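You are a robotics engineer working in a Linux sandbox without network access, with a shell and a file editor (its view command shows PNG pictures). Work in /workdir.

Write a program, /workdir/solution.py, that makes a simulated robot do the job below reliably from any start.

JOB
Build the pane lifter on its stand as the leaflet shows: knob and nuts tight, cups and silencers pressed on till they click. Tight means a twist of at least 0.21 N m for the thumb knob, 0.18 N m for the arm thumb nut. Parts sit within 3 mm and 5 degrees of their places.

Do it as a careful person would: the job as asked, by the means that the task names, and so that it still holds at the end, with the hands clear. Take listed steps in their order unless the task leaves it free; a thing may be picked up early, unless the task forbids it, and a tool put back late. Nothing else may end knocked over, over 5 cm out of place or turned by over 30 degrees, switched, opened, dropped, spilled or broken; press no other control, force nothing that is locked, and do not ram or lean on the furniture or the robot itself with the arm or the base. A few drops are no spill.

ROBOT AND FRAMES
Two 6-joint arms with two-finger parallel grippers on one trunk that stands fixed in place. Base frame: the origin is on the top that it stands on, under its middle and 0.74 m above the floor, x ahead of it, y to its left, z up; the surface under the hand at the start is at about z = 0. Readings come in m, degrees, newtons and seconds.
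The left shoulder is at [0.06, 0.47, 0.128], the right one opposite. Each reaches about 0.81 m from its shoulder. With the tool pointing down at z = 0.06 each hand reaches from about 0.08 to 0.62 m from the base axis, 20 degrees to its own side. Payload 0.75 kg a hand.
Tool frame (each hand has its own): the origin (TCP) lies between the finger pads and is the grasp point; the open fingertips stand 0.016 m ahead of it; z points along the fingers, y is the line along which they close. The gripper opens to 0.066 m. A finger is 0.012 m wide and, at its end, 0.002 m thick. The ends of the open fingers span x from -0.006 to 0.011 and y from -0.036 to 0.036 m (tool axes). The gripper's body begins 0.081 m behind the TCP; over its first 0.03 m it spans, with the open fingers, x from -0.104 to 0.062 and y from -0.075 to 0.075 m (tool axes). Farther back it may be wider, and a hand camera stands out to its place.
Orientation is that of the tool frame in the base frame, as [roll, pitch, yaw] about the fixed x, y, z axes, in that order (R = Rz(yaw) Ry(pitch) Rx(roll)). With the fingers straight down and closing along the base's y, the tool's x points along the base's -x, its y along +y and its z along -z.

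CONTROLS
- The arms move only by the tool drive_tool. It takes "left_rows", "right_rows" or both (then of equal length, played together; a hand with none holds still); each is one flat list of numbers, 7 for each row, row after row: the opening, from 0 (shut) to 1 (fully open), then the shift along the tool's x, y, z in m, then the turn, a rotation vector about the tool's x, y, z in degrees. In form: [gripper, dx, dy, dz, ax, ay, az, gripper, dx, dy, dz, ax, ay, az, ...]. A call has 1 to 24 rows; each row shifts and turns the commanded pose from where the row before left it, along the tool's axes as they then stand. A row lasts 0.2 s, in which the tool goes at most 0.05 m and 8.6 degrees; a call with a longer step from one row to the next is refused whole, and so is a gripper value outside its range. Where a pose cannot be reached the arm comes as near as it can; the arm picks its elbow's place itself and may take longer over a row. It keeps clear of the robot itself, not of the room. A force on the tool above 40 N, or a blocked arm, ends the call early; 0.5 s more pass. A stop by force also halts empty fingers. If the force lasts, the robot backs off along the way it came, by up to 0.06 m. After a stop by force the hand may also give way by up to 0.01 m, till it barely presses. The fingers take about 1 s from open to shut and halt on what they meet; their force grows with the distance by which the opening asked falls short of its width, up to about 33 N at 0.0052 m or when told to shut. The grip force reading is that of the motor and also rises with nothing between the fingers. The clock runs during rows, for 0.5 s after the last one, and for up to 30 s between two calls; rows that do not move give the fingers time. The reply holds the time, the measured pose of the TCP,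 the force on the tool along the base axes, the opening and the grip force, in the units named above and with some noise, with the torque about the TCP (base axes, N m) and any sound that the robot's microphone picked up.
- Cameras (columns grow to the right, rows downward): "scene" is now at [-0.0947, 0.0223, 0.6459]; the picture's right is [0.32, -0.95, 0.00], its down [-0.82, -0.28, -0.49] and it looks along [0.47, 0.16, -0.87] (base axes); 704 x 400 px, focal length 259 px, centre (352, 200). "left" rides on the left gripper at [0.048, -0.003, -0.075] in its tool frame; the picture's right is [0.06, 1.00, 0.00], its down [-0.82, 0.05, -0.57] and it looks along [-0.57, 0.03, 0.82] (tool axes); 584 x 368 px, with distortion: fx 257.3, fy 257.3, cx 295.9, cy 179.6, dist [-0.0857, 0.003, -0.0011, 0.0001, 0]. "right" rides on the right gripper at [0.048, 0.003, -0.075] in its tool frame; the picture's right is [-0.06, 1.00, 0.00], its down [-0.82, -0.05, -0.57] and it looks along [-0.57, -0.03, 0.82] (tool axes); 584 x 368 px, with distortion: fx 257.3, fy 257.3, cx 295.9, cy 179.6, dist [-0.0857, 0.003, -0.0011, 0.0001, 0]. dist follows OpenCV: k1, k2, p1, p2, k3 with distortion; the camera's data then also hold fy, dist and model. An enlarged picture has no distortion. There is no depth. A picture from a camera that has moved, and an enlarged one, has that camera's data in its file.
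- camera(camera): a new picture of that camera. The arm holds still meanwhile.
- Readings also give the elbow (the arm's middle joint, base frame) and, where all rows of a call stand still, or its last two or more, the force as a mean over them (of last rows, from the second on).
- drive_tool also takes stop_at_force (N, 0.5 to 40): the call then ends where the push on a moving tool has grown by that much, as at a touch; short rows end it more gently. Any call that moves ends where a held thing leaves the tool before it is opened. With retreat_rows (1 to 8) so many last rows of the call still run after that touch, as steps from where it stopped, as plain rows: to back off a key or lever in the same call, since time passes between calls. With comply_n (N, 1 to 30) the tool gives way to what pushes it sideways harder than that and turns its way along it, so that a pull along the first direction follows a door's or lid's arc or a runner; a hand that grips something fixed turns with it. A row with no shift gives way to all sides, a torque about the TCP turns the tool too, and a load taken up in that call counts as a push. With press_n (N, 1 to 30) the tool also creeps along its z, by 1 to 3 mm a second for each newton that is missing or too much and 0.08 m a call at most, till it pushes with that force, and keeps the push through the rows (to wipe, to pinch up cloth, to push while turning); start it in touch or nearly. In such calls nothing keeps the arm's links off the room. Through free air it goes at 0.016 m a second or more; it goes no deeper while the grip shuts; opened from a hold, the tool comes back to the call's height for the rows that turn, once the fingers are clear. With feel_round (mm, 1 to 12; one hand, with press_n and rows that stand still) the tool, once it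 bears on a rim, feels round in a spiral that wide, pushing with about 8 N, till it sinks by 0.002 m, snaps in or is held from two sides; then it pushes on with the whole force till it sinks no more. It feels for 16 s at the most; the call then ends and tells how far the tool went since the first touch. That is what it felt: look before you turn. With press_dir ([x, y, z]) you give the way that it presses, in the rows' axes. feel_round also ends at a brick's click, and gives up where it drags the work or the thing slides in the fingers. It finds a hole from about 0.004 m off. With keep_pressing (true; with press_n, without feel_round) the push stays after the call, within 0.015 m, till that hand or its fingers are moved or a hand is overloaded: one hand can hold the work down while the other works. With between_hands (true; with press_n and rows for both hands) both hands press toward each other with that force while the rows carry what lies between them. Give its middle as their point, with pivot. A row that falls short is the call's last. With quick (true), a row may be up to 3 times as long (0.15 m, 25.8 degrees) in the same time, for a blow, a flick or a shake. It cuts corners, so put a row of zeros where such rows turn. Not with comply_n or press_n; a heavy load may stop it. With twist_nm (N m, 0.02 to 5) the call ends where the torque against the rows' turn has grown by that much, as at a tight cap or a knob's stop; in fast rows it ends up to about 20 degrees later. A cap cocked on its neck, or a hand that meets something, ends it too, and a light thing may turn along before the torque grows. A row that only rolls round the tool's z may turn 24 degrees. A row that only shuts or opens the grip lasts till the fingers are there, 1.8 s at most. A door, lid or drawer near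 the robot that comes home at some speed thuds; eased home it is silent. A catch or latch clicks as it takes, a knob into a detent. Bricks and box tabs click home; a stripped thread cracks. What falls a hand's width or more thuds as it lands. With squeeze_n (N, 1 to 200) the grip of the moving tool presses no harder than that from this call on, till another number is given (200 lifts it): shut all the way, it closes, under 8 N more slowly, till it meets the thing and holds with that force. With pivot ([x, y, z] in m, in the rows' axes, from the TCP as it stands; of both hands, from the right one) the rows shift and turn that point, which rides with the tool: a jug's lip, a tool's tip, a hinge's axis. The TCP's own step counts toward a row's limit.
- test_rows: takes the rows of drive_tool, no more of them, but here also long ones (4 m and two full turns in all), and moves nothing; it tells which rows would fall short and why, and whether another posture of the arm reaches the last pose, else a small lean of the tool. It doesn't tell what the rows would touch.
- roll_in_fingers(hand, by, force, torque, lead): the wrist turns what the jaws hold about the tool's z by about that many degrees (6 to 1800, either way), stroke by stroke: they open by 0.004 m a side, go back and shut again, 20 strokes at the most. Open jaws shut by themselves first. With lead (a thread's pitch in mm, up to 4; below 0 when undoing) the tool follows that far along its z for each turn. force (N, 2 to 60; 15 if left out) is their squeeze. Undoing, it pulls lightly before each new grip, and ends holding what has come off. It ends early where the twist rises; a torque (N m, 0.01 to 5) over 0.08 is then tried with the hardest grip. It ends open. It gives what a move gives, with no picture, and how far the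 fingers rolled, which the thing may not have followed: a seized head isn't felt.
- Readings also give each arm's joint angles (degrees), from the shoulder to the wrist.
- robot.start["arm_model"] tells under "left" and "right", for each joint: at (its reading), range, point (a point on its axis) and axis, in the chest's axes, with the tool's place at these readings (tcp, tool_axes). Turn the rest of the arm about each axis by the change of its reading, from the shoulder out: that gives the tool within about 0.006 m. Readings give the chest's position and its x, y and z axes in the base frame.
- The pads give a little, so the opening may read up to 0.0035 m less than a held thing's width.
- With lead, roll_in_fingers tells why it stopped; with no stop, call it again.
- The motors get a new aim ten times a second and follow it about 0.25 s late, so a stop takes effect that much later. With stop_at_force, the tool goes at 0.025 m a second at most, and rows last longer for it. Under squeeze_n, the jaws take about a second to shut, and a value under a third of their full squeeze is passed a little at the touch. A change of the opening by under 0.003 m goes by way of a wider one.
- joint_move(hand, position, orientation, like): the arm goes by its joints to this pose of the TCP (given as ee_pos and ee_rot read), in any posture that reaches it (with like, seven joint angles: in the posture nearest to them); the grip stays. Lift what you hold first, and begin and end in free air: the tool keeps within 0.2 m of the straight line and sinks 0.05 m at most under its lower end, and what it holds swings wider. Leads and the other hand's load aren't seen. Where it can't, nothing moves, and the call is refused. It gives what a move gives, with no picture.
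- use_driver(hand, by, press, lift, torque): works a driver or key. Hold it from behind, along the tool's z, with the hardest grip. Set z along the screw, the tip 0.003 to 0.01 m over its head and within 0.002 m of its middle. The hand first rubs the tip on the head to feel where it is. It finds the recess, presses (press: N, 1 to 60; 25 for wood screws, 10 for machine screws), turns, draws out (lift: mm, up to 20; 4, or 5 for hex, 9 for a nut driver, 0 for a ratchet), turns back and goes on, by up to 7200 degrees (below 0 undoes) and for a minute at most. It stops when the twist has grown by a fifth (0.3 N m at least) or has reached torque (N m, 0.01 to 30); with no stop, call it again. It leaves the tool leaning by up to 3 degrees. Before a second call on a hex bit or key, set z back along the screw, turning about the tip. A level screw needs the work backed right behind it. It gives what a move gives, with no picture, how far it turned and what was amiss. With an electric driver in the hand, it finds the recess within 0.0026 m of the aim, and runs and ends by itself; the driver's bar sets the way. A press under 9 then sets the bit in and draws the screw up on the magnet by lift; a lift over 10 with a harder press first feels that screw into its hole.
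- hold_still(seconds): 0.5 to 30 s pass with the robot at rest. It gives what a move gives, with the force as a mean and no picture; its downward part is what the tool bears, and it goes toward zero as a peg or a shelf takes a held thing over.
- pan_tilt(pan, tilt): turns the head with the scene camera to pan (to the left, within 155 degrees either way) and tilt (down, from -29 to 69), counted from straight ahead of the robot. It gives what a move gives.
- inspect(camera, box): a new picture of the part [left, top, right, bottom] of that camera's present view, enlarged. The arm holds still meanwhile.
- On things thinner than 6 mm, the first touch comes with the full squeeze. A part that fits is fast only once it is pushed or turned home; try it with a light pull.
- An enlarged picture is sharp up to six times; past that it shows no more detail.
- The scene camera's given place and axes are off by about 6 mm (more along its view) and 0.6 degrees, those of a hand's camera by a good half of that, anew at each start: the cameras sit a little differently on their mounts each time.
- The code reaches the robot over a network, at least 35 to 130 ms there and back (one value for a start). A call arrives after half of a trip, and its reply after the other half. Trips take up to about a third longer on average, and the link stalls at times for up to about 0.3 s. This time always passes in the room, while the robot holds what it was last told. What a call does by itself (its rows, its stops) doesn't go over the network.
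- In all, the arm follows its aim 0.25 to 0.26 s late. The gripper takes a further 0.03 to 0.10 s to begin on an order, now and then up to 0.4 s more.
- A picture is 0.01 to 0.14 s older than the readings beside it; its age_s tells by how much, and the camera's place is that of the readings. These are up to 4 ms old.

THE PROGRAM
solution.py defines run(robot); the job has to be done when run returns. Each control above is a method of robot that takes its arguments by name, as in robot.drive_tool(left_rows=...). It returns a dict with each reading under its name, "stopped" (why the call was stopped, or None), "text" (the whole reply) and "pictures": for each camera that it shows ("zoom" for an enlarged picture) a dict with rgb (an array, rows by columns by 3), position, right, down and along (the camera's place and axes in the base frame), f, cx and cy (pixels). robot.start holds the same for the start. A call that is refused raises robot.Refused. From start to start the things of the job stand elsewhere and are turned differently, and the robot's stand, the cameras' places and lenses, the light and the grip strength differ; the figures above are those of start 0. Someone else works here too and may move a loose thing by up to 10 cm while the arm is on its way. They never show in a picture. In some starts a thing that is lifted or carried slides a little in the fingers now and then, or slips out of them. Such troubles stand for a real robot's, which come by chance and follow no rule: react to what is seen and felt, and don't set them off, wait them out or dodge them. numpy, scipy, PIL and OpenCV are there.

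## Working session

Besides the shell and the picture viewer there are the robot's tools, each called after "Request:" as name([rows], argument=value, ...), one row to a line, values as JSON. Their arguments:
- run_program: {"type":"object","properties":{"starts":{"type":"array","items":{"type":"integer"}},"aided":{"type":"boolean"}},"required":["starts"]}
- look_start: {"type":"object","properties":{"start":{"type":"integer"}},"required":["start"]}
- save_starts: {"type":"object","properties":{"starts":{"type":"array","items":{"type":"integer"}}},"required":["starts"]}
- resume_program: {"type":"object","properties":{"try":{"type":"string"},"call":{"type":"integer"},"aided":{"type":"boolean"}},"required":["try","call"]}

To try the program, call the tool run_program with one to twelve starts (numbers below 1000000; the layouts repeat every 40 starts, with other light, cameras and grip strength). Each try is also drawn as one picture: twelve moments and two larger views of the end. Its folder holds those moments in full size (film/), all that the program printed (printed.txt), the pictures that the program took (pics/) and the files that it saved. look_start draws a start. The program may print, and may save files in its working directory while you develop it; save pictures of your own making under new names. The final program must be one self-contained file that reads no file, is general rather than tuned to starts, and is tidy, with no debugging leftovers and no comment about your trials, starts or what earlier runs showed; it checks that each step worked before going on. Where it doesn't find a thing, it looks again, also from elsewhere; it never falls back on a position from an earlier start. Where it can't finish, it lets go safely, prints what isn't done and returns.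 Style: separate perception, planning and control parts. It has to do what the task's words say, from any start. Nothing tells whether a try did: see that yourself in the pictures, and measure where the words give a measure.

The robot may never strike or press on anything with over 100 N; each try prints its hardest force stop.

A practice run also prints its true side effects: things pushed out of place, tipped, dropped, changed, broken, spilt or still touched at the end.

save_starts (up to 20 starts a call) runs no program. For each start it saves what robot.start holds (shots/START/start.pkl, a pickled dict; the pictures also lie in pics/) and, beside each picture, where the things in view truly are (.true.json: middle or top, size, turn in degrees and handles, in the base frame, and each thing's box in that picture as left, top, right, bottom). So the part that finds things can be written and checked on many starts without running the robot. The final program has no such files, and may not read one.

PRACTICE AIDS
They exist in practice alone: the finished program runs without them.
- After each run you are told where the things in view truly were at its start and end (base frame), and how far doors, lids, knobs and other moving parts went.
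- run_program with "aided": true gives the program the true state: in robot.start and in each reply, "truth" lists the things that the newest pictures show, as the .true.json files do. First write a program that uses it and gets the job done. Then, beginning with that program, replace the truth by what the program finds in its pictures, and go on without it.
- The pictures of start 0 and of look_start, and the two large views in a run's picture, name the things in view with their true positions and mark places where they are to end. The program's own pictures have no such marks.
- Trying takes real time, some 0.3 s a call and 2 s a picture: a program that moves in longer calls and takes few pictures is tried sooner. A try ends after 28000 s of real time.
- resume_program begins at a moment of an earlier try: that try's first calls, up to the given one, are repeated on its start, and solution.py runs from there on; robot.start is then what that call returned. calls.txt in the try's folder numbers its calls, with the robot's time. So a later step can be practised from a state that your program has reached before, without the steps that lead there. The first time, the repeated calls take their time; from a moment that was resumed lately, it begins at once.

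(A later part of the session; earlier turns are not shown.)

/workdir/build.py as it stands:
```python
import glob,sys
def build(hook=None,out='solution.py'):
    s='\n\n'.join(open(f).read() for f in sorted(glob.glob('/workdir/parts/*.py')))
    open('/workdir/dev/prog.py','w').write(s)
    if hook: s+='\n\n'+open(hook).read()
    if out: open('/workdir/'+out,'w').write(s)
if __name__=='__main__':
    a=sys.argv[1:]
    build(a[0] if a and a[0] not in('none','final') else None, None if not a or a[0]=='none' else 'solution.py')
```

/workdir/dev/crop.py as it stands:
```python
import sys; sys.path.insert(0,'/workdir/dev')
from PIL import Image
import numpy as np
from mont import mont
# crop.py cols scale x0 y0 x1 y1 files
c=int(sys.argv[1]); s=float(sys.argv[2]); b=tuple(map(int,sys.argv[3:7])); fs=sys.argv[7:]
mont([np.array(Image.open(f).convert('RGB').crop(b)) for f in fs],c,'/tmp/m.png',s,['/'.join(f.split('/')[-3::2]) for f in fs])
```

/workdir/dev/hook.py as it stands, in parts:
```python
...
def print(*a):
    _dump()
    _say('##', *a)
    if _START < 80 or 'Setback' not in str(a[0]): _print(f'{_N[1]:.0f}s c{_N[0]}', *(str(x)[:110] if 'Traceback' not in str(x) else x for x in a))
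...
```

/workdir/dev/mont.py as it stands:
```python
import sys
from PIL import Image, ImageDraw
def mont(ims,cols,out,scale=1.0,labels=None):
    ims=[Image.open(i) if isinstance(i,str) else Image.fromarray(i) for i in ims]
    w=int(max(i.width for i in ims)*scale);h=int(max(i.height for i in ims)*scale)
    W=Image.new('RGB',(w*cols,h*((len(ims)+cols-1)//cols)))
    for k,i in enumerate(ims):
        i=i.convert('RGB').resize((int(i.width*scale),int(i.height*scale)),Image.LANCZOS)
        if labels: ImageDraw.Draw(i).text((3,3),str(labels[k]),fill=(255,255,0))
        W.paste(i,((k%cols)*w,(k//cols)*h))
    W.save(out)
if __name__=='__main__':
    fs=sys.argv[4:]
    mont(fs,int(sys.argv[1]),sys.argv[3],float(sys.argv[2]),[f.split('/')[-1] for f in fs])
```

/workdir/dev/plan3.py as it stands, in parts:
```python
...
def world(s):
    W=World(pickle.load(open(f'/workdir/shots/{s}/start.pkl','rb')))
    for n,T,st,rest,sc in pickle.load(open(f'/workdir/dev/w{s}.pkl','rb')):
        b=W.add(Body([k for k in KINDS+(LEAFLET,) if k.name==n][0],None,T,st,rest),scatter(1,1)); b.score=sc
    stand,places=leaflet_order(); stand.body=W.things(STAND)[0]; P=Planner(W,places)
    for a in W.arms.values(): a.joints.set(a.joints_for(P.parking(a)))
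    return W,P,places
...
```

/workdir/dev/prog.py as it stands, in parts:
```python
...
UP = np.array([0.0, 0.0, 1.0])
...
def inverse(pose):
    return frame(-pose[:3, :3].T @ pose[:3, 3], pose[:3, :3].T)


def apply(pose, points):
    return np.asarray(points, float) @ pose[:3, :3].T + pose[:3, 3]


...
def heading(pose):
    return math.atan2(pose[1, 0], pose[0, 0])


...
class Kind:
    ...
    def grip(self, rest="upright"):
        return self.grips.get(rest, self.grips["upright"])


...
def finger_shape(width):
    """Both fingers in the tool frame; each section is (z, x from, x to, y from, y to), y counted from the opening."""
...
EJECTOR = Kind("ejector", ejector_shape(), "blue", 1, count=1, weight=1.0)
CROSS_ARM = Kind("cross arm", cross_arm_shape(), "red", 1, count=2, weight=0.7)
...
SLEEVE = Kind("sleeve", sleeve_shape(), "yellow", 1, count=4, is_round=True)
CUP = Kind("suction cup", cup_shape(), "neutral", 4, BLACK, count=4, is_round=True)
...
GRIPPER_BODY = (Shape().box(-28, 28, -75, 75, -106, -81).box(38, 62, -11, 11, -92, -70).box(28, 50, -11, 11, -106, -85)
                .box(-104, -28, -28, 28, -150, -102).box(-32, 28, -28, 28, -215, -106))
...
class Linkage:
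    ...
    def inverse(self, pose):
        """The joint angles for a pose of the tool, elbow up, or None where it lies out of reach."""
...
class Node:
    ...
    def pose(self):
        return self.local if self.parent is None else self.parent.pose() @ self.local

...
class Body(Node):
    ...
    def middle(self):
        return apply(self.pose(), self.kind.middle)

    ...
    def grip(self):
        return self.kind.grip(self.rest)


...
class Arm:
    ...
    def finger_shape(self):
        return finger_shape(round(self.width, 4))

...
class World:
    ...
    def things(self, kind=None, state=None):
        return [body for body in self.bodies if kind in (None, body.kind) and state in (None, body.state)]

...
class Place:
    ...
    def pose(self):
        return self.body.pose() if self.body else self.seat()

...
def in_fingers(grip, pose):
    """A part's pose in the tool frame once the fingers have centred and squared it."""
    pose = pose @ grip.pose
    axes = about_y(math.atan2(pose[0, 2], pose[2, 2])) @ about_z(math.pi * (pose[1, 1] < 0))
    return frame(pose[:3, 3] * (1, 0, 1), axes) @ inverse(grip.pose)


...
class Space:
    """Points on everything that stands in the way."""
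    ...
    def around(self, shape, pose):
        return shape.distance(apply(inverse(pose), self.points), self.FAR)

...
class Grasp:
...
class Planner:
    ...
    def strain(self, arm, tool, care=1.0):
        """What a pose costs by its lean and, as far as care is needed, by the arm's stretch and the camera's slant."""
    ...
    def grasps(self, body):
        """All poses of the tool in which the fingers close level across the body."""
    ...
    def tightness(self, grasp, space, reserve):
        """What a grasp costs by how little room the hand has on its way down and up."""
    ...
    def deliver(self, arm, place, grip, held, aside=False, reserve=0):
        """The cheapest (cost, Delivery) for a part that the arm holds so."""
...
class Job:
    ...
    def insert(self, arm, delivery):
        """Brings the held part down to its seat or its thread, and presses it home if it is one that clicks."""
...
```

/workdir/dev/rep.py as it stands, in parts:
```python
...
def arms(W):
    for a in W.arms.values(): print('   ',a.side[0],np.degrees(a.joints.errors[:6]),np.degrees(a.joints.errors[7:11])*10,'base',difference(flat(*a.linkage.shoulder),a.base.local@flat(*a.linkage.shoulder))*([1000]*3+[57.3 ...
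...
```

```bash
cd /workdir; cat parts/f_control.py; cat dev/hook.py
```

```text
# ======================================================================================
# Control
# ======================================================================================

class Setback(Exception):
    """A step did not go as planned and has to be tried anew."""


class Link:
    """The way to the robot. Every reply brings what is known of the arms up to date."""

    def __init__(self, robot, world):
        self.robot, self.world = robot, world
        self.has_clicked = False     # whether a part was heard to snap on, and has not popped off since

    def call(self, control, **arguments):
        try:
            reply = getattr(self.robot, control)(**arguments)
        except self.robot.Refused as refusal:
            raise Setback(f"{control} was refused: {refusal}") from refusal
        for sound in re.findall("snap|click|pop", str(reply.get("heard"))):
            self.has_clicked = sound != "pop"
        return reply

    def move(self, control, **arguments):
        reply = self.call(control, **arguments)
        for arm in self.world.arms.values():
            arm.take(reply)
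        return reply

    def picture(self, camera, box=None):
        if box is None:
            return View(self.call("camera", camera=camera)["pictures"][camera])
        return View(self.call("inspect", camera=camera, box=[int(edge) for edge in box])["pictures"]["zoom"])


class Hand:
    """Moves one arm. Its joints sag and stick, so each is aimed past its goal by what it will stay behind."""

    SAG = np.radians([0, -0.162, -0.137, 0, -0.3, 0])              # per N m of weight
    PLAY = np.radians([0.15, 0.15, 0.22, 0.1, 0.13, 0.17])
    PLAY_PER_LOAD = np.radians([0, 0.095, 0.055, 0, 0.05, 0])
    ROLL_STIFFNESS = 0.15 / DEGREE                                 # N m per radian that the roll joint stays behind
    STRIDE, SWING, SPIN = 40 * MM, 8 * DEGREE, 23 * DEGREE         # the most that one row shifts, turns and rolls

    def __init__(self, link, arm):
        self.link, self.arm, self.linkage = link, arm, arm.linkage
        self.aim = arm.readings.copy()
        self.aim_is_known = False
        self.opening = min(arm.width, FULL_OPENING)

    def lead(self, joints, ways):
        """The aim that brings the joints there, each coming the given way (from -1 to 1; 0 leaves it at ease)."""
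        load = self.linkage.weight(joints) + self.linkage.pushing(joints, self.arm.held.kind.weight if self.arm.held else 0)
        return joints + self.SAG * load + ways * (self.PLAY + self.PLAY_PER_LOAD * np.abs(load))

    def checked(self, reply):
        if reply["stopped"]:
            self.aim, self.aim_is_known = self.arm.readings.copy(), False
            raise Setback(f"the {self.arm.side} arm was stopped: {reply['stopped']}")

    def set_aim(self, aim):
        pose = self.linkage.forward(aim)
        reply = self.link.move("joint_move", hand=self.arm.side, position=pose[:3, 3].tolist(),
                               orientation=Rotation.from_matrix(pose[:3, :3]).as_euler("xyz", degrees=True).tolist(),
                               like=self.linkage.to_readings(aim))
        self.aim, self.aim_is_known = aim, True
        self.checked(reply)

    def relax(self):
        """Aims at where the arm stands, so that it presses on nothing."""
        self.set_aim(self.lead(self.arm.readings, 0))

    def drive(self, steps, **options):
        rows = [[self.opening / FULL_OPENING, *step[:3], *np.degrees(step[3:])] for step in steps]
        for first in range(0, len(rows), 24):
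            numbers = np.ravel(rows[first:first + 24]).tolist()
            self.checked(self.link.move("drive_tool", **{self.arm.side + "_rows": numbers}, **options))

    def set_opening(self, opening):
        self.opening = min(opening, FULL_OPENING)
        self.drive([np.zeros(6)])

    def follow(self, route):
        """Goes along a route of joint angles, a list of legs, and halts briefly between the legs."""
        if not self.aim_is_known:
            self.relax()
        steps, joints, pose = [], self.arm.readings, self.linkage.forward(self.aim)
        aim, ways = self.aim, np.zeros(6)
        for leg in route:
            for goal in leg:
                ways = np.clip(ways + (goal - joints) / (0.3 * DEGREE), -1, 1)
                joints, aim = goal, self.lead(goal, ways)
                end = self.linkage.forward(aim)
                step = difference(pose, end)
                count = math.ceil(max(np.linalg.norm(step[:3]) / self.STRIDE, np.linalg.norm(step[3:]) / self.SWING))
                for left in range(count, 0, -1):
                    steps.append(difference(pose, end) / left)
                    pose = pose @ nudge(steps[-1])
            steps.append(np.zeros(6))
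        self.drive(steps[:-1])
        self.aim = aim
        if np.abs(self.arm.readings - joints).max() > 5 * DEGREE:
            self.aim, self.aim_is_known = self.arm.readings.copy(), False
            raise Setback(f"the {self.arm.side} arm fell short of its route")

    def step(self, tool, push=0.0):
        """One short move toward a pose of the fingers, pushing down with so many newtons. Returns what is left."""
        goal = self.arm.joints_for(tool)
        if not self.linkage.allows(goal):
            raise Setback(f"the {self.arm.side} arm cannot reach its goal")
        change, at_ease = goal - self.arm.readings, self.lead(goal, 0)
        resting = np.clip((self.aim + change - at_ease) / (self.lead(goal, 1) - at_ease), -0.6, 0.6)
        aim = self.lead(goal, np.where(np.abs(change) > 0.03 * DEGREE, np.sign(change), resting))
        self.set_aim(aim - self.SAG * self.linkage.pushing(goal, push))
        return tool[:3, 3] - self.arm.tool()[:3, 3]

    def reach(self, tool, aside=0.5 * MM, height=1.2 * MM, tries=4):
        """Brings the fingers to a pose nearby."""
        for _ in range(tries):
            left = self.step(tool)
            if np.hypot(*left[:2]) < aside and abs(left[2]) < height:
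                break

    def rub(self, radius):
        """Swings the hand about the wrist, so that the fingertips go round a spiral and come back to its middle."""
        wrist = frame(-UP * self.linkage.hand)
        poses = [np.eye(4)]
        for index, size in enumerate(np.r_[np.linspace(0.3, 1, 21), 0.6, 0.3, 0]):
            swing = size * radius / self.linkage.hand * about_z(index * 50 * DEGREE)[:, 0]
            poses.append(wrist @ frame(axes=turn(swing + UP * size * math.sin(index / 1.7) * DEGREE)) @ inverse(wrist))
        self.drive([difference(start, end) for start, end in zip(poses, poses[1:])])

    def roll(self, angle, twist=None):
        """Turns the last joint alone to an angle. Returns False where a twist (N m) ended that early."""
        if not self.aim_is_known:
            self.relax()
        change = angle - self.aim[5]
        count = max(math.ceil(abs(change) / self.SPIN), 1)
        try:
            self.drive([np.r_[np.zeros(5), change / count]] * count, **({"twist_nm": twist} if twist else {}))
        except Setback as setback:
            if twist and "torque" in str(setback):
                return False
            raise
        self.aim = np.r_[self.aim[:5], angle]
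        return True

    def twist(self):
        """The torque with which the last joint turns what the fingers hold."""
        return (self.aim[5] - self.arm.readings[5] - self.PLAY[5]) * self.ROLL_STIFFNESS
import os, sys, time, pickle, traceback
np.set_printoptions(precision=1, suppress=True, linewidth=250)
_LOG = None; _N = [0, 0]; _JOB = [None]
def _say(*a):
    _LOG.write(f"{_N[1]:.0f}s c{_N[0]} " + " ".join(str(x) for x in a) + "\n"); _LOG.flush()
_DROP = [None]; _TRUE = {}; _START = int(os.getcwd().split('start')[-1]); _RNG = np.random.default_rng(_START)
def _inject(s, k):
    a = _DROP[0]; _DROP[0] = None; key = a.side + '_rows'; rows = np.reshape(k[key], (-1, 7)); n = int(_RNG.integers(0, min(10, len(rows) - 3)))
    rows = rows[:n + 3].copy(); w = unit(_RNG.normal(size=3) * (1, 1, 0.2)) * 8.3
    rows[n:, 4:] = w; rows[n + 1:, 0] = min(1, (a.width + 0.02) / 0.066)
    back = np.zeros((3, 7)); back[:, 4:] = -w; back[:, 0] = rows[-1, 0]
    _say('INJECT', a.held.kind.name, 'row', n)
    s.robot.drive_tool(**{key: np.r_[rows, back].ravel().tolist()})
    r = dict(s.robot.drive_tool(**{key: [0.] * 7})); _N[0] += 1; r['stopped'] = 'the held thing left the tool'; s.last = r
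    return r
class _Dumper(pickle.Pickler):
    def persistent_id(s, o):
        if isinstance(o, Kind): return ('kind', o.name)
        if isinstance(o, type) and globals().get(o.__name__) is o: return ('class', o.__name__)
def _dump():
    J = _JOB[0]; os.makedirs('st', exist_ok=True)
    with open(f'st/{_N[0]:04d}.pkl', 'wb') as f: _Dumper(f).dump(J.planner)
class _Proxy:
    def __init__(s, robot): s.robot = robot; s.start = robot.start; s.Refused = robot.Refused
    def __getattr__(s, name):
        def call(**k):
            _N[0] += 1
            if _DROP[0] is not None and name == 'drive_tool' and _DROP[0].held and len(k.get(_DROP[0].side + '_rows', ())) > 35: return _inject(s, k)
            r = getattr(s.robot, name)(**k)
            for t in r.get('truth') or []:
                old = _TRUE.get(t['name']); c = np.array(t.get('centre', (0, 0, 0)))
                if old is None or np.linalg.norm(old[0] - c) > 0.004 or abs(old[1] - t.get('tilt', 0)) > 5:
                    _TRUE[t['name']] = (c, t.get('tilt', 0))
                    if old is not None and not any(a.held for a in _JOB[0].hands): _say(' TRUE', t['name'], c * 1000, 'tilt', t.get('tilt'), 'yaw', t.get('yaw'))
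            _N[1] = r.get('time', _N[1]); s.last = r
            pickle.dump((_N[0], name, k, {a: b for a, b in r.items() if a != 'pictures'}), _CALLS); _CALLS.flush()
            if r.get('heard'): _say('HEARD', r['heard'])
            if r.get('stopped'): _say('STOP', r['stopped'])
            return r
        return call
def _overlay(W, v, arm, found):
    im = v.rgb.copy(); cam = arm.camera if arm else W.scene; C = inverse(cam.pose())
    for b in W.in_sight(v, arm, cam)[:8]:
        u = Matcher(v, b.kind.shape, W.screens(arm, [b])).samples(C @ b.pose(), 5)[1]
        for x in u: im[int(x[1] + .5), int(x[0] + .5)] = (255, 0, 255) if b in found else (0, 255, 255)
    return im
def _wrap(cls, name, before=None, after=None):
    f = getattr(cls, name)
    def g(self, *a, **k):
        if before: before(self, *a, **k)
        r = f(self, *a, **k)
        if after: after(self, r, *a, **k)
        return r
    setattr(cls, name, g)
def _short(b): return b.kind.name.split()[-1][:3] + {'loose': '', 'held': '*', 'mounted': '^'}.get(b.state, '') if isinstance(b, Body) else 'F'
def _held(arm):
    b = arm.held
    return f"held {apply(b.local, b.grip.point) * 1000} {np.degrees(wrap(math.atan2(b.local[0, 2], b.local[2, 2]) - math.pi)):.1f} rx{np.degrees(b.local[1, 2]):.1f} w{arm.width * 1000:.1f}" if b else ''
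def _obs(W, found, v, arm=None):
    _say(' look', arm.side[0] if arm else 's', ' '.join(f"{_short(b)}{m.quality:.2f}" for b, m in list(found.items())[:7]), _held(arm) if arm else '')
    cv2.imwrite(f'ov/{_N[0]:04d}.jpg', _overlay(W, v, arm, found)[..., ::-1], [cv2.IMWRITE_JPEG_QUALITY, 92])
def _mis(place, body):
    a, h, t = place.misfit(body); return f"aside {a * 1000:.1f} h {h * 1000:.1f} ang {np.degrees(t):.1f}"
_wrap(World, 'observe', after=_obs)
_wrap(World, 'add', after=lambda W, r, b, c: _LOG and b.state != 'robot' and _say(' add', b.kind.name, b.rest, b.middle()[:2] * 1000))
_wrap(World, 'forget', before=lambda W, b: _say(' forget', b.kind.name, b.state, b.middle() * 1000))
_wrap(Job, 'pick', before=lambda J, g: _say('PICK', g.body.kind.name, g.body.rest, g.arm.side, g.body.middle() * 1000, 'lean %.0f' % np.degrees(math.acos(np.clip(-(g.body.pose() @ g.local)[2, 2], -1, 1))), '' if g.way is UP else g.way, 'cpu %.0f' % time.process_time()))
_wrap(Job, 'put_down', before=lambda J, a, d: _say('PUT', d.rest, 'spill' * d.spills, d.pose[:2, 3] * 1000, 'lean %.0f' % np.degrees(math.acos(np.clip(-(d.pose @ inverse(a.held.local))[2, 2], -1, 1)))))
_wrap(Job, 'mount', before=lambda J, a, d: _say('MOUNT', d.place.name, a.side, d.pose[:3, 3] * 1000))
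def _vec(a, p): return (a.tool()[:3, :3].T @ ((a.held.pose() - p.seat())[:3, 3] * (1, 1, 0)))[:2] * 1000
def _at(a, d): return '%s v %s' % (_mis(d.place, a.held), _vec(a, d.place)) if d.place else ''
_wrap(Job, 'lower', after=lambda J, r, a, d, s, e, g: _say(' lower %.1f -> %.1f:' % (s * 1000, e * 1000), ' '.join(_STEPS[-9:]), _at(a, d), 'F', _JOB[1].last[a.side + '_ft_force']), before=lambda *a: _STEPS.clear())
_wrap(Job, 'enter', after=lambda J, r, a, d, *x: _say(' entered', d.place.kind.name, _at(a, d), 'st %.3f' % a.linkage.stretch(a.linkage.forward(a.readings))))
def _rub(H, r, radius):
    a = H.arm
    _say(' rub %.1f' % (radius * 1000), 'd', difference(_RUB[0], a.tool())[:3] * 1000, 'F', _JOB[1].last[a.side + '_ft_force'])
_RUB = [None]
_wrap(Hand, 'rub', before=lambda H, r: _RUB.__setitem__(0, H.arm.tool()), after=_rub)
_wrap(Job, 'press', after=lambda J, r, a, d: _say(' pressed', _mis(d.place, a.held)))
_wrap(Job, 'tighten', after=lambda J, r, h, p: _say(' tighten', r, ' '.join(_TW)), before=lambda *a: _TW.clear())
_wrap(Job, 'regrip', after=lambda J, r, a, p: _say(' regrip w%.1f' % (a.width * 1000), apply(inverse(a.tool()), apply(p.seat(), p.kind.grip().point)) * 1000))
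_wrap(Job, 'confirm', after=lambda J, r, a, p: _say('DONE', p.name, _mis(p, p.body)))
_wrap(Job, 'mend', before=lambda J, p: _say('MEND', p.name, _mis(p, p.body)))
_STEPS = []; _TW = []
_wrap(Hand, 'step', after=lambda H, r, *a, **k: _STEPS.append('%.1f/%.1f' % (np.hypot(*r[:2]) * 1000, -r[2] * 1000)))
_wrap(Hand, 'reach', before=lambda *a, **k: _STEPS.clear(), after=lambda H, r, *a, **k: _say(' reach', ' '.join(_STEPS)))
_wrap(Hand, 'roll', after=lambda H, r, *a, **k: _TW.append('%.0f:%.2f' % (np.degrees(H.arm.readings[5]), H.twist())))
_wrap(Job, '__init__', after=lambda J, r, robot: _JOB.__setitem__(0, J))
_wrap(World, 'refind', after=lambda W, r, v, a: _say(' refind', _held(a)))
_print = print
def print(*a):
    _dump()
    _say('##', *a)
    if _START < 80 or 'Setback' not in str(a[0]): _print(f'{_N[1]:.0f}s c{_N[0]}', *(str(x)[:110] if 'Traceback' not in str(x) else x for x in a))
_run = run
def run(robot):
    global _LOG, _CALLS
    _CALLS = open('calls.pkl', 'wb'); pickle.dump((0, 'start', {}, {a: b for a, b in robot.start.items() if a != 'pictures'}), _CALLS)
    os.makedirs('ov', exist_ok=True); _LOG = open('log.txt', 'w'); _JOB.append(_Proxy(robot))
    try: _run(_JOB[1])
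    except Exception: print(traceback.format_exc()[-900:])
    import resource; _print('cpu %.0f mem %.0f' % (time.process_time(), resource.getrusage(0).ru_maxrss / 1000))

def _tidy(J):
    W = J.world
    for i in range(12):
        arm = J.holder()
        if arm: J.attempt(J.bring, arm, J.deliveries >= 2); continue
        lost = [k for k in KINDS if len(W.things(k)) < min(k.count, _HAVE[k])]
        if lost:
            _dump(); _say('SEARCH', [k.name for k in lost])
            if not J.scout.search(lambda: all(len(W.things(k)) >= min(k.count, _HAVE[k]) for k in KINDS)):
                for k in KINDS: _HAVE[k] = len(W.things(k))
                return 'LOST'
        odd = [b for b in W.things(state='loose') if b.rest != 'upright' and b not in _GIVEN]
        if not odd: return 'ok %d' % i
        if i == 11: _GIVEN.extend(odd)
        J.attempt(J.fetch, J.first_place(odd[0].kind), odd[:1])
    return 'STUCK'
_HAVE = {}; _GIVEN = []
def _drop_test(J):
    J.scout.search(lambda: J.world.things(STAND)); J.stand.body = J.world.things(STAND)[0]
    J.scout.calibrate(J.stand.body); J.scout.search(J.world.is_complete); W = J.world
    for k in KINDS: _HAVE[k] = len(W.things(k))
    def mount(arm, d):
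        body = arm.held; _say('WOULD MOUNT', d.place.name)
        J.scout.go(arm, J.aim(arm, d, d.place.entries[0] + 30 * MM)); _say(' load', J.check_load(arm)); J.bring(arm, True)
    J.mount = mount; out = []
    kinds = [BEAM, EJECTOR, CROSS_ARM, CROSS_ARM, KNOB, NUT, SILENCER, SLEEVE, CUP, CUP, NUT]
    for i in _RNG.permutation(len(kinds)):
        kind = kinds[i]; bodies = [b for b in W.things(kind, 'loose') if b not in _GIVEN]
        if not bodies or _N[0] > 900: continue
        J.attempt(J.fetch, J.first_place(kind), [bodies[_RNG.integers(len(bodies))]])
        if not J.holder(): continue
        c0 = _N[0]; _DROP[0] = J.holder(); J.attempt(J.bring, J.holder(), False); _DROP[0] = None
        out.append('%s c%d %s' % (kind.name.split()[-1], c0, _tidy(J))); _say('RESULT', out[-1])
    _print('; '.join(out))
if 80 <= _START < 120: Job.work = _drop_test; Job.finish = lambda J: J.attempt(J.scout.park)
if 120 <= _START < 200:
    _wrap(Job, 'bring', before=lambda J, a, aside: _DROP.__setitem__(0, a if J.deliveries == 0 and _RNG.random() < 0.25 else None))
```

```bash
cd /workdir/runs/038_start82; awk -v a=105 -v b=175 '{c=substr($2,2)+0} c>=a&&c<=b' log.txt | grep -v "^[0-9]*s c[0-9]*  look s" | cut -c1-150 | head -60
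```

```text
147s c105  TRUE cross arm [389. 489.  25.] tilt 0 yaw -95.0
147s c105  TRUE buffer sleeve [329. -34.  12.] tilt 0 yaw 180.0
147s c105  TRUE buffer sleeve [201. 174.  12.] tilt 0 yaw -13.0
147s c105  TRUE cross arm [270. 511.  25.] tilt 0 yaw -7.0
147s c105  TRUE buffer sleeve [ 113. -200.   12.] tilt 0 yaw 32.0
147s c105  TRUE buffer sleeve [ 437. -125.   12.] tilt 0 yaw 139.0
147s c105  TRUE arm thumb nut [ 259. -301.    8.] tilt 0 yaw 95.0
147s c105  TRUE exhaust silencer [ 492. -308.   16.] tilt 0 yaw -19.0
147s c105  TRUE bellows suction cup [449. 224.  16.] tilt 0 yaw 66.0
147s c105  TRUE bellows suction cup [242. 152.  14.] tilt 71 yaw 175.0
147s c105  TRUE arm thumb nut [486. -17.   8.] tilt 0 yaw 39.0
147s c105  TRUE exhaust silencer [360. -87.  16.] tilt 0 yaw -65.0
147s c105  TRUE bellows suction cup [408.   2.  16.] tilt 0 yaw 146.0
147s c106  TRUE cross arm [389. 489.  25.] tilt 0 yaw -95.0
147s c106  TRUE buffer sleeve [329. -34.  12.] tilt 0 yaw 180.0
147s c106  TRUE buffer sleeve [201. 174.  12.] tilt 0 yaw -13.0
147s c106  TRUE cross arm [270. 511.  25.] tilt 0 yaw -7.0
147s c106  TRUE buffer sleeve [ 113. -200.   12.] tilt 0 yaw 32.0
147s c106  TRUE buffer sleeve [ 437. -125.   12.] tilt 0 yaw 139.0
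147s c106  TRUE arm thumb nut [ 259. -301.    8.] tilt 0 yaw 95.0
147s c106  TRUE exhaust silencer [ 492. -308.   16.] tilt 0 yaw -19.0
147s c106  TRUE bellows suction cup [449. 224.  16.] tilt 0 yaw 66.0
147s c106  TRUE bellows suction cup [242. 152.  14.] tilt 71 yaw 175.0
147s c106  TRUE arm thumb nut [486. -17.   8.] tilt 0 yaw 39.0
147s c106  TRUE exhaust silencer [360. -87.  16.] tilt 0 yaw -65.0
147s c106  TRUE bellows suction cup [408.   2.  16.] tilt 0 yaw 146.0
147s c106  look l F1.00 arm0.87 
147s c107  TRUE cross arm [389. 489.  25.] tilt 0 yaw -95.0
147s c107  TRUE buffer sleeve [329. -34.  12.] tilt 0 yaw 180.0
147s c107  TRUE buffer sleeve [201. 174.  12.] tilt 0 yaw -13.0
147s c107  TRUE cross arm [270. 511.  25.] tilt 0 yaw -7.0
147s c107  TRUE buffer sleeve [ 113. -200.   12.] tilt 0 yaw 32.0
147s c107  TRUE buffer sleeve [ 437. -125.   12.] tilt 0 yaw 139.0
147s c107  TRUE arm thumb nut [ 259. -301.    8.] tilt 0 yaw 95.0
147s c107  TRUE exhaust silencer [ 492. -308.   16.] tilt 0 yaw -19.0
147s c107  TRUE bellows suction cup [449. 224.  16.] tilt 0 yaw 66.0
147s c107  TRUE bellows suction cup [242. 152.  14.] tilt 71 yaw 175.0
147s c107  TRUE arm thumb nut [486. -17.   8.] tilt 0 yaw 39.0
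147s c107  TRUE exhaust silencer [360. -87.  16.] tilt 0 yaw -65.0
147s c107  TRUE bellows suction cup [408.   2.  16.] tilt 0 yaw 146.0
149s c107  reach 0.7/0.2
149s c108  TRUE cross arm [389. 489.  25.] tilt 0 yaw -95.0
149s c108  TRUE buffer sleeve [329. -34.  12.] tilt 0 yaw 180.0
149s c108  TRUE buffer sleeve [201. 174.  12.] tilt 0 yaw -13.0
149s c108  TRUE cross arm [270. 511.  25.] tilt 0 yaw -7.0
149s c108  TRUE buffer sleeve [ 113. -200.   12.] tilt 0 yaw 32.0
149s c108  TRUE buffer sleeve [ 437. -125.   12.] tilt 0 yaw 139.0
149s c108  TRUE arm thumb nut [ 259. -301.    8.] tilt 0 yaw 95.0
149s c108  TRUE exhaust silencer [ 492. -308.   16.] tilt 0 yaw -19.0
149s c108  TRUE bellows suction cup [449. 224.  16.] tilt 0 yaw 66.0
149s c108  TRUE bellows suction cup [242. 152.  14.] tilt 71 yaw 175.0
149s c108  TRUE arm thumb nut [486. -17.   8.] tilt 0 yaw 39.0
149s c108  TRUE exhaust silencer [360. -87.  16.] tilt 0 yaw -65.0
149s c108  TRUE bellows suction cup [408.   2.  16.] tilt 0 yaw 146.0
150s c109  TRUE cross arm [389. 489.  25.] tilt 0 yaw -95.0
150s c109  TRUE buffer sleeve [329. -34.  12.] tilt 0 yaw 180.0
150s c109  TRUE buffer sleeve [201. 174.  12.] tilt 0 yaw -13.0
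150s c109  TRUE cross arm [270. 511.  25.] tilt 0 yaw -7.0
150s c109  TRUE buffer sleeve [ 113. -200.   12.] tilt 0 yaw 32.0
150s c109  TRUE buffer sleeve [ 437. -125.   12.] tilt 0 yaw 139.0
```

```bash
cd /workdir/runs/038_start83; awk -v a=80 -v b=150 '{c=substr($2,2)+0} c>=a&&c<=b' log.txt | grep -v "^[0-9]*s c[0-9]*  look s" | cut -c1-150 | head -50
```

```text
139s c80  TRUE cross arm [543. 257.  25.] tilt 0 yaw 151.0
139s c80  TRUE buffer sleeve [375. -42.  12.] tilt 0 yaw -106.0
139s c80  TRUE buffer sleeve [ 327. -244.   12.] tilt 0 yaw -83.0
139s c80  TRUE cross arm [371. 292.  25.] tilt 0 yaw -67.0
139s c80  TRUE buffer sleeve [ 579. -238.   12.] tilt 0 yaw -52.0
139s c80  TRUE buffer sleeve [ 637. -298.   12.] tilt 0 yaw 157.0
139s c80  TRUE arm thumb nut [512. -22.   8.] tilt 0 yaw -35.0
139s c80  TRUE exhaust silencer [263. -55.  16.] tilt 0 yaw -50.0
139s c80  TRUE bellows suction cup [418. 179.  14.] tilt 72 yaw -46.0
139s c80  TRUE bellows suction cup [ 392. -328.   16.] tilt 0 yaw -179.0
139s c80  TRUE arm thumb nut [533.  58.   8.] tilt 0 yaw 97.0
139s c80  TRUE exhaust silencer [ 427. -261.   16.] tilt 0 yaw 49.0
139s c80  TRUE bellows suction cup [182.  17.  16.] tilt 0 yaw -127.0
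140s c81  TRUE cross arm [543. 257.  25.] tilt 0 yaw 151.0
140s c81  TRUE buffer sleeve [375. -42.  12.] tilt 0 yaw -106.0
140s c81  TRUE buffer sleeve [ 327. -244.   12.] tilt 0 yaw -83.0
140s c81  TRUE cross arm [371. 292.  25.] tilt 0 yaw -67.0
140s c81  TRUE buffer sleeve [ 579. -238.   12.] tilt 0 yaw -52.0
140s c81  TRUE buffer sleeve [ 637. -298.   12.] tilt 0 yaw 157.0
140s c81  TRUE arm thumb nut [512. -22.   8.] tilt 0 yaw -35.0
140s c81  TRUE exhaust silencer [263. -55.  16.] tilt 0 yaw -50.0
140s c81  TRUE bellows suction cup [418. 179.  14.] tilt 72 yaw -46.0
140s c81  TRUE bellows suction cup [ 392. -328.   16.] tilt 0 yaw -179.0
140s c81  TRUE arm thumb nut [533.  58.   8.] tilt 0 yaw 97.0
140s c81  TRUE exhaust silencer [ 427. -261.   16.] tilt 0 yaw 49.0
140s c81  TRUE bellows suction cup [182.  17.  16.] tilt 0 yaw -127.0
141s c81  reach 0.5/-1.3 0.9/1.0 0.4/-0.2
141s c82  TRUE cross arm [543. 257.  25.] tilt 0 yaw 151.0
141s c82  TRUE buffer sleeve [375. -42.  12.] tilt 0 yaw -106.0
141s c82  TRUE buffer sleeve [ 327. -244.   12.] tilt 0 yaw -83.0
141s c82  TRUE cross arm [371. 292.  25.] tilt 0 yaw -67.0
141s c82  TRUE buffer sleeve [ 579. -238.   12.] tilt 0 yaw -52.0
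141s c82  TRUE buffer sleeve [ 637. -298.   12.] tilt 0 yaw 157.0
141s c82  TRUE arm thumb nut [512. -22.   8.] tilt 0 yaw -35.0
141s c82  TRUE exhaust silencer [263. -55.  16.] tilt 0 yaw -50.0
141s c82  TRUE bellows suction cup [418. 179.  14.] tilt 72 yaw -46.0
141s c82  TRUE bellows suction cup [ 392. -328.   16.] tilt 0 yaw -179.0
141s c82  TRUE arm thumb nut [533.  58.   8.] tilt 0 yaw 97.0
141s c82  TRUE exhaust silencer [ 427. -261.   16.] tilt 0 yaw 49.0
141s c82  TRUE bellows suction cup [182.  17.  16.] tilt 0 yaw -127.0
141s c83  TRUE cross arm [543. 257.  25.] tilt 0 yaw 151.0
141s c83  TRUE buffer sleeve [375. -42.  12.] tilt 0 yaw -106.0
141s c83  TRUE buffer sleeve [ 327. -244.   12.] tilt 0 yaw -83.0
141s c83  TRUE cross arm [371. 292.  25.] tilt 0 yaw -67.0
141s c83  TRUE buffer sleeve [ 579. -238.   12.] tilt 0 yaw -52.0
141s c83  TRUE buffer sleeve [ 637. -298.   13.] tilt 1 yaw 157.0
141s c83  TRUE arm thumb nut [512. -22.   8.] tilt 0 yaw -35.0
141s c83  TRUE exhaust silencer [263. -55.  16.] tilt 0 yaw -50.0
141s c83  TRUE bellows suction cup [418. 179.  14.] tilt 72 yaw -46.0
141s c83  TRUE bellows suction cup [ 392. -328.   16.] tilt 0 yaw -179.0
```

```bash
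cd /workdir; cat > dev/lg <<'EOF'
#!/bin/bash
# lg RUN_START A B [width]
awk -v a=$2 -v b=$3 '{c=substr($2,2)+0} c>=a&&c<=b' /workdir/runs/$1/log.txt | grep -v " TRUE \| look s" | cut -d' ' -f2- | cut -c1-${4:-130}
EOF
chmod +x dev/lg; dev/lg 038_start82 109 150 | head -40; echo; dev/lg 038_start83 83 130 | head -40
```

```text
c110 WOULD MOUNT left cross arm
c111 INJECT cross arm row 8
c112 ## Setback: the left arm was stopped: the held thing left the tool
c113  forget cross arm held [358.6 228.6 123.9]
c116  look l sta0.93 eje0.94 cup0.81 cup0.95 nut0.88 
c119  add cross arm upright [381.6 263.4]
c127  forget suction cup loose [227.  143.1  21.2]
c127  add suction cup lying [236.5 148.2]
c130  look l F0.99 sta0.93 arm0.69 cup0.85 hol0.91 sle0.93 cup0.82 
c130 ## Setback: there is no way to take a suction cup
c133  look l F0.98 sta0.94 arm0.87 cup0.96 hol0.93 cup0.91 cup0.91 
c135  look l F0.99 sta0.95 arm0.67 cup0.90 hol0.87 sle0.93 cup0.78 
c135 ## Setback: there is no way to take a suction cup
c138  look l F0.97 sta0.97 arm0.84 cup0.85 hol0.96 cup0.91 cup0.91 
c140  look l F0.98 sta0.95 arm0.68 cup0.88 hol0.87 sle0.93 cup0.79 
c140 ## Setback: there is no way to take a suction cup
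c143  look l F0.97 sta0.96 arm0.84 cup0.90 hol0.96 cup0.93 cup0.93 
c145  look l F0.98 sta0.93 arm0.72 cup0.88 hol0.91 sle0.93 cup0.79 
c145 ## Setback: there is no way to take a suction cup
c148  look l F0.95 sta0.95 arm0.78 cup0.91 hol0.96 cup0.93 cup0.96 
c150  look l F0.99 sta0.93 arm0.72 cup0.84 hol0.91 sle0.93 cup0.82 
c150 ## Setback: there is no way to take a suction cup

c84 PUT upright  [120. -40.] lean 15
c85 INJECT sleeve row 4
c86 ## Setback: the right arm was stopped: the held thing left the tool
c87  forget sleeve held [ 558.7 -200.4   73. ]
c90  look r hol0.61 sle0.84 
c95  add suction cup lying [418.7 176.9]
c96  add sleeve upright [ 606.9 -232.7]
c105  look l F0.97 sta0.98 arm0.90 eje0.91 cup0.83 nut0.86 nut0.82 
c105 ## Setback: there is no way to take a suction cup
c108  look l F1.00 sta0.91 arm0.89 eje0.89 cup0.88 nut0.88 nut0.81 
c110  look l F0.98 sta0.98 arm0.89 eje0.89 cup0.87 nut0.80 nut0.82 
c110 ## Setback: there is no way to take a suction cup
c113  look l F1.00 sta0.92 arm0.90 eje0.90 cup0.93 nut0.85 nut0.90 
c115  look l F0.97 sta0.98 arm0.92 eje0.88 cup0.83 nut0.91 nut0.82 
c115 ## Setback: there is no way to take a suction cup
c118  look l F0.99 sta0.91 arm0.90 eje0.85 cup0.95 nut0.79 nut0.93 
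c120  look l F0.96 sta0.98 arm0.93 eje0.89 cup0.87 nut0.91 nut0.91 
c120 ## Setback: there is no way to take a suction cup
c123  look l F1.00 sta0.91 arm0.90 eje0.90 cup0.93 nut0.82 nut0.87 
c125  look l F0.95 sta0.97 arm0.91 eje0.87 cup0.89 nut0.94 nut0.82 
c125 ## Setback: there is no way to take a suction cup
c128  look l F1.00 sta0.90 arm0.91 eje0.95 cup0.93 nut0.82 nut0.77 
c130  look l F0.98 sta0.98 arm0.88 eje0.88 cup0.87 nut0.86 nut0.85 
c130 ## Setback: there is no way to take a suction cup
```

```bash
cd /workdir; cat > dev/st.py <<'EOF'
import pickle, sys, os
sys.path.insert(0, '/workdir/dev')
import prog
from prog import *
np.set_printoptions(precision=1, suppress=True, linewidth=200)
class U(pickle.Unpickler):
    def persistent_load(s, pid):
        if pid[0] == 'kind':
            return next(v for v in vars(prog).values() if isinstance(v, Kind) and v.name == pid[1])
        return getattr(prog, pid[1])
def load(run, n):
    with open(f'/workdir/runs/{run}/st/{n:04d}.pkl', 'rb') as f: return U(f).load()
def show(P):
    for b in P.world.bodies:
        if b.state != 'robot': print(b.kind.name, b.state, b.rest, b.middle() * 1000, 'yaw %.0f' % np.degrees(heading(b.pose())), 'score %.2f' % b.score)
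def plan(P, path='/tmp/m.png', extra=()):
    im = np.full((900, 1300, 3), 255, np.uint8)
    for b in P.world.bodies:
        pts = apply(b.pose(), b.kind.skin)
        col = (0, 0, 255) if b.kind is CROSS_ARM else (255, 0, 0) if b.kind is EJECTOR else (0, 160, 160) if b.kind is SLEEVE else (0, 0, 0) if b.kind is CUP else (130, 130, 130)
        for x, y, z in pts: cv2.circle(im, (int(650 - y * 1000), int(800 - x * 1000)), 1, col, -1)
    for pts in extra:
        for x, y, z in pts: cv2.circle(im, (int(650 - y * 1000), int(800 - x * 1000)), 1, (0, 200, 0), -1)
    cv2.imwrite(path, im)
EOF
python3 build.py dev/hook.py >/dev/null; python3 build.py none; cd dev; ls ../runs/038_start82/st | head -5;  ls ../runs/038_start83/st | head -5; cat > /tmp/t.py <<'EOF'
from st import *
for run, n in (('038_start82', 130), ('038_start83', 105)):
    P = load(run, n); show(P)
    W = P.world
    cup = [b for b in W.things(CUP) if b.rest == 'lying'][0]
    print('cup axis', cup.pose()[:3, 2])
    sp = Space(W, cup)
    for tool in P.grasps(cup):
        local = inverse(cup.pose()) @ tool
        held = in_fingers(cup.grip, inverse(local))
        out = []
        for arm in W.arms.values():
            s = P.strain(arm, tool)
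            t = P.tightness(Grasp(arm, cup, local, UP), sp, 0.3) if s < math.inf else math.inf
            d = P.deliver(arm, P.places[-1], cup.grip, held, False, reserve=1)[0] if t < math.inf else math.inf
            out.append('%s %.2f %.2f %.2f' % (arm.side[0], s, t, d))
        print(np.round(tool[:3, 2], 2).tolist(), 'fing %.1f body %.1f' % (sp.around(finger_shape(cup.grip.opening), tool) * 1000, sp.around(GRIPPER_BODY, tool) * 1000), out)
    plan(P, f'/tmp/{run}.png')
EOF
OMP_NUM_THREADS=1 PYTHONPATH=. python3 /tmp/t.py
```

```text
0054.pkl
0084.pkl
0112.pkl
0130.pkl
0135.pkl
0048.pkl
0066.pkl
0086.pkl
0105.pkl
0110.pklTraceback (most recent call last):
  File "/tmp/t.py", line 1, in <module>
    from st import *
  File "/workdir/dev/st.py", line 3, in <module>
    import prog
  File "/workdir/dev/prog.py", line 11, in <module>
    import cv2
ModuleNotFoundError: No module named 'cv2'
```

```bash
cd /workdir/dev; echo $PYTHONPATH; cp /tmp/t.py t.py; OMP_NUM_THREADS=1 python3 t.py
```

```text
leaflet fixed upright [621.   88.1 131.8] yaw -3 score 1.00
stand fixed upright [359.7 130.    3.6] yaw 0 score 1.47
ejector loose upright [440.3 346.3  10.8] yaw 116 score 1.44
main beam loose upright [112.6 251.7   5.8] yaw 177 score 1.55
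cross arm loose upright [268.2 511.8   5.7] yaw 83 score 1.47
suction cup loose upright [449.1 225.   21.1] yaw -150 score 1.59
sleeve loose upright [ 438.5 -126.    12. ] yaw -171 score 1.49
sleeve loose upright [329.3 -35.1  11.9] yaw 171 score 1.58
silencer loose upright [ 493.6 -309.1   19.5] yaw 154 score 1.42
suction cup loose upright [ 477.1 -196.4   21.2] yaw 145 score 1.55
thumb nut loose upright [486.6 -16.9  11.3] yaw -167 score 1.33
suction cup loose upright [408.8   1.7  21.1] yaw 166 score 1.52
silencer loose upright [360.1 -87.7  19.6] yaw -175 score 1.52
holder fixed upright [ 432.  -268.4    6. ] yaw 90 score 1.23
thumb nut loose upright [ 259.2 -303.2   11.3] yaw -160 score 1.34
sleeve loose upright [200.1 173.7  12. ] yaw -141 score 1.52
sleeve loose upright [ 113.  -201.9   12. ] yaw 134 score 1.63
thumb knob loose upright [ 570.3 -183.1   13.3] yaw 165 score 1.38
cross arm loose upright [381.6 263.8   5.7] yaw -169 score 1.34
suction cup loose lying [236.9 148.6  16.3] yaw -140 score 1.44
cup axis [-0.7 -0.6  0.3]
[-0.0, -0.0, -1.0] fing -3.0 body 30.0 ['l 0.00 inf inf', 'r inf inf inf']
[-0.2, -0.17, -0.97] fing -2.1 body 30.0 ['l 0.14 inf inf', 'r inf inf inf']
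[0.2, 0.17, -0.97] fing -2.9 body 30.0 ['l 0.07 inf inf', 'r 0.69 inf inf']
[-0.38, -0.32, -0.87] fing -1.9 body 15.6 ['l 0.70 inf inf', 'r inf inf inf']
[0.38, 0.32, -0.87] fing -3.5 body 30.0 ['l 0.30 inf inf', 'r 0.30 inf inf']
[-0.54, -0.45, -0.71] fing -2.2 body 7.1 ['l 1.70 inf inf', 'r inf inf inf']
[0.54, 0.45, -0.71] fing -4.5 body 30.0 ['l 0.67 inf inf', 'r 0.67 inf inf']
[0.0, 0.0, -1.0] fing -3.0 body 30.0 ['l 0.00 inf inf', 'r inf inf inf']
[0.2, 0.17, -0.97] fing -2.9 body 30.0 ['l 0.14 inf inf', 'r 0.96 inf inf']
[-0.2, -0.17, -0.97] fing -2.1 body 30.0 ['l 0.07 inf inf', 'r inf inf inf']
[0.38, 0.32, -0.87] fing -3.5 body 30.0 ['l 0.70 inf inf', 'r 0.70 inf inf']
[-0.38, -0.32, -0.87] fing -1.9 body 2.7 ['l 0.30 inf inf', 'r inf inf inf']
[0.54, 0.45, -0.71] fing -4.5 body 30.0 ['l 1.70 inf inf', 'r 1.70 inf inf']
[-0.54, -0.45, -0.71] fing -2.2 body -6.7 ['l 0.67 inf inf', 'r inf inf inf']
leaflet fixed upright [687.   75.2 135.6] yaw 2 score 1.00
stand fixed upright [408.4  82.7   3.7] yaw -0 score 1.55
cross arm loose upright [369.9 295.7   5.8] yaw -157 score 1.37
main beam loose upright [153.3 281.4   5.8] yaw 90 score 1.56
cross arm loose upright [542.  260.4   5.7] yaw 61 score 1.52
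suction cup loose upright [412.1 204.8  21.1] yaw -137 score 1.63
sleeve loose upright [ 577.1 -236.7   12. ] yaw 149 score 1.65
sleeve loose upright [373.2 -39.2  12. ] yaw -169 score 1.66
sleeve loose upright [ 324.6 -242.4   12. ] yaw 144 score 1.66
thumb nut loose upright [532.5  60.7  11.2] yaw -169 score 1.37
thumb nut loose upright [510.2 -19.6  11.2] yaw -156 score 1.40
silencer loose upright [ 424.6 -260.1   19.6] yaw 160 score 1.53
thumb knob loose upright [ 396.1 -177.3   13.2] yaw 161 score 1.63
silencer loose upright [260.4 -52.8  19.5] yaw 180 score 1.55
holder fixed upright [ 478.5 -302.2    6. ] yaw 90 score 1.09
suction cup loose upright [ 390.  -327.4   21.2] yaw 136 score 1.55
suction cup loose upright [179.5  20.7  21.2] yaw -145 score 1.57
suction cup loose upright [ 179.9 -302.6   21.3] yaw 121 score 1.56
ejector loose upright [471.9 181.7  11. ] yaw 144 score 1.52
suction cup loose lying [419.1 177.   16.3] yaw -64 score 1.26
sleeve loose upright [ 608.1 -233.    11.9] yaw 160 score 1.58
cup axis [ 0.4 -0.8  0.3]
[0.0, -0.0, -1.0] fing -3.7 body 23.8 ['l 0.00 inf inf', 'r inf inf inf']
[0.11, -0.23, -0.97] fing -3.7 body 30.0 ['l 0.14 inf inf', 'r inf inf inf']
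[-0.11, 0.23, -0.97] fing -3.2 body 15.8 ['l 0.07 inf inf', 'r inf inf inf']
[0.22, -0.45, -0.87] fing -3.5 body 30.0 ['l 0.70 inf inf', 'r inf inf inf']
[-0.22, 0.45, -0.87] fing -6.9 body -4.4 ['l 0.31 inf inf', 'r inf inf inf']
[0.31, -0.64, -0.71] fing -3.7 body 19.1 ['l 1.70 inf inf', 'r inf inf inf']
[-0.31, 0.64, -0.71] fing -10.0 body -11.4 ['l 1.39 inf inf', 'r inf inf inf']
[-0.0, 0.0, -1.0] fing -3.7 body 28.0 ['l 0.00 inf inf', 'r inf inf inf']
[-0.11, 0.23, -0.97] fing -3.2 body 18.6 ['l 0.14 inf inf', 'r inf inf inf']
[0.11, -0.23, -0.97] fing -3.7 body 30.0 ['l 0.07 inf inf', 'r inf inf inf']
[-0.22, 0.45, -0.87] fing -2.9 body -1.5 ['l 0.70 inf inf', 'r inf inf inf']
[0.22, -0.45, -0.87] fing -3.5 body 20.3 ['l 0.30 inf inf', 'r inf inf inf']
[-0.31, 0.64, -0.71] fing -9.9 body -9.6 ['l 2.27 inf inf', 'r inf inf inf']
[0.31, -0.64, -0.71] fing -4.2 body 4.3 ['l 0.67 inf inf', 'r inf inf inf']
```

```bash
cd /workdir; dev/lg 038_start17 1020 1110 170 | grep -v "^c[0-9]*  add\|forget" | head -70
```

```text
c1021  look l F0.99 sta0.74 cup0.88 
c1022  reach 0.5/-0.1
c1025 MOUNT near left cup left [249.6 174.7 102.4]
c1028  look l cup*0.77 arm^0.75 sta0.86 bea^0.93 sle^0.72 eje^0.92 arm^0.86 held [ 3.6 -0.1 -5.5] 0.4 rx0.1 w34.3
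c1030  reach 0.7/0.7
c1031  look l cup*0.85 arm^0.68 sta0.77 sle^0.73 eje^1.00 bea^0.85 kno^0.81 held [ 3.5 -0.2 -5.4] 0.3 rx0.1 w34.3
c1035  reach 1.0/0.6 0.5/0.3 0.4/0.2 0.1/-0.1
c1039  lower 12.5 -> -2.0: 0.1/0.7 0.2/1.7 0.5/3.5 1.5/3.0 aside 1.7 h 9.5 ang 0.4 v [1.4 1. ] F [2.7, -2.6, 15.3]
c1040  rub 1.8 d [-0.2  1.   0.9] F [0.7, -1.6, 12.9]
c1041  rub 3.0 d [-2.  -0.3  4.6] F [-0.7, 0.0, 2.6]
c1044  lower 4.1 -> -2.0: 0.4/0.5 0.3/0.8 0.2/1.3 aside 1.6 h -0.7 ang 0.3 v [-0.9  1.3] F [-4.9, 8.2, -2.0]
c1044  entered suction cup aside 1.6 h -0.7 ang 0.3 v [-0.9  1.3] st 0.666
c1045  look l cup*0.50 arm^0.64 sta0.83 sle^0.65 eje^0.92 held [ 2.7 -0.2 -6.5] -0.2 rx0.2 w33.2
c1046  refind held [ 1.2 -0.7 -3.9] -3.1 rx1.7 w33.2
c1047  look l cup*0.67 arm^0.64 sta0.80 sle^0.85 eje^0.88 held [ 1.3 -0.7 -4. ] -2.7 rx1.8 w33.2
c1048 ## Setback: the near left cup has not gone on straight
c1051  look l cup*0.63 arm^0.77 sta0.87 bea^0.89 sle^0.73 arm^0.89 eje^0.92 held [ 1.3 -0.7 -4.1] -2.7 rx2.0 w33.2
c1051 MOUNT near left cup left [249.7 174.7 102.3]
c1053  look l cup*0.65 bea^0.92 arm^0.65 sta0.82 arm^0.85 eje^0.91 sle^0.80 held [ 1.3 -0.7 -4.2] -2.8 rx2.2 w33.2
c1055  reach 0.2/0.3
c1056  look l cup*0.66 bea^0.87 arm^0.65 sta0.79 eje^0.95 sle^0.64 kno^0.83 held [ 1.4 -0.7 -4.3] -2.7 rx2.4 w33.2
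c1060  reach 0.5/0.9 0.9/0.4 0.5/-0.2 0.5/0.9
c1066  lower 12.5 -> -2.0: 0.4/0.2 0.2/0.5 0.2/0.4 0.2/2.4 2.7/5.4 3.8/5.3 aside 4.2 h 5.9 ang 1.0 v [3.9 1.5] F [3.9, -3.2, 16.8]
c1066  entered suction cup aside 4.2 h 5.9 ang 1.0 v [3.9 1.5] st 0.657
c1067  look l bea^0.76 arm^0.64 sta0.81 eje^0.91 sle^0.90 kno^0.86 sil^0.96 held [ 1.4 -0.7 -4.3] -2.7 rx2.4 w32.8
c1068  refind held [ 3.  -0.5 -8.5] -5.1 rx3.0 w32.8
c1069  look l cup*0.63 bea^0.81 arm^0.63 sta0.77 eje^0.96 sle^0.80 kno^0.84 held [ 3.  -0.5 -8.5] -5.5 rx3.2 w32.8
c1070 ## Setback: the near left cup has not gone on straight
c1073  look l cup*0.65 bea^0.80 arm^0.78 sta0.87 eje^0.98 arm^0.86 sil^0.91 held [ 3.  -0.5 -8.6] -5.6 rx3.3 w32.9
c1073 PUT upright  [140. 200.] lean 6
c1076  look l cup*0.59 held [ 3.  -0.5 -8.4] -5.5 rx3.4 w32.9
c1077  refind held [ 2.6 -0.9 -7.8] -6.4 rx6.4 w32.9
c1078  look l cup*0.94 held [ 2.9 -0.8 -8.2] -5.6 rx6.6 w32.9
c1079  look l cup*0.88 held [ 2.9 -0.8 -8.2] -5.7 rx6.7 w32.9
c1081  reach 0.0/0.5
c1086  lower 7.0 -> -3.0: 0.5/0.1 0.3/0.6 0.0/-0.1 0.1/1.2 0.5/3.1  F [0.0, 1.4, 14.9]
c1090  look l F1.00 cup1.00 
c1090 PICK suction cup upright left [140.  199.4  21.4] lean 0  cpu 173
c1092  look l F0.97 bea^0.81 sta0.74 cup1.00 sle^0.86 
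c1096  look l F0.98 sta0.89 cup0.87 
c1097  reach 0.3/0.6
c1100 MOUNT near left cup left [249.6 174.8 102.5]
c1103  look l cup*0.79 arm^0.76 sta0.82 bea^0.89 sle^0.76 eje^0.92 arm^0.75 held [ 3.  -0.1 -4.8] -1.8 rx-0.3 w34.3
c1105  reach 0.5/0.4
c1106  look l cup*0.79 arm^0.70 sta0.83 bea^0.86 eje^0.91 sle^0.70 kno^0.72 held [ 3.1 -0.1 -4.9] -1.5 rx-0.2 w34.3
c1108  reach 0.0/1.4 0.3/-0.2
```

```bash
cd /workdir/runs/038_start17/ov; python3 ../../../dev/crop.py 3 2 170 90 430 330 1031.jpg 1045.jpg 1047.jpg 1056.jpg 1067.jpg 1078.jpg
```

```text
(no output)
```

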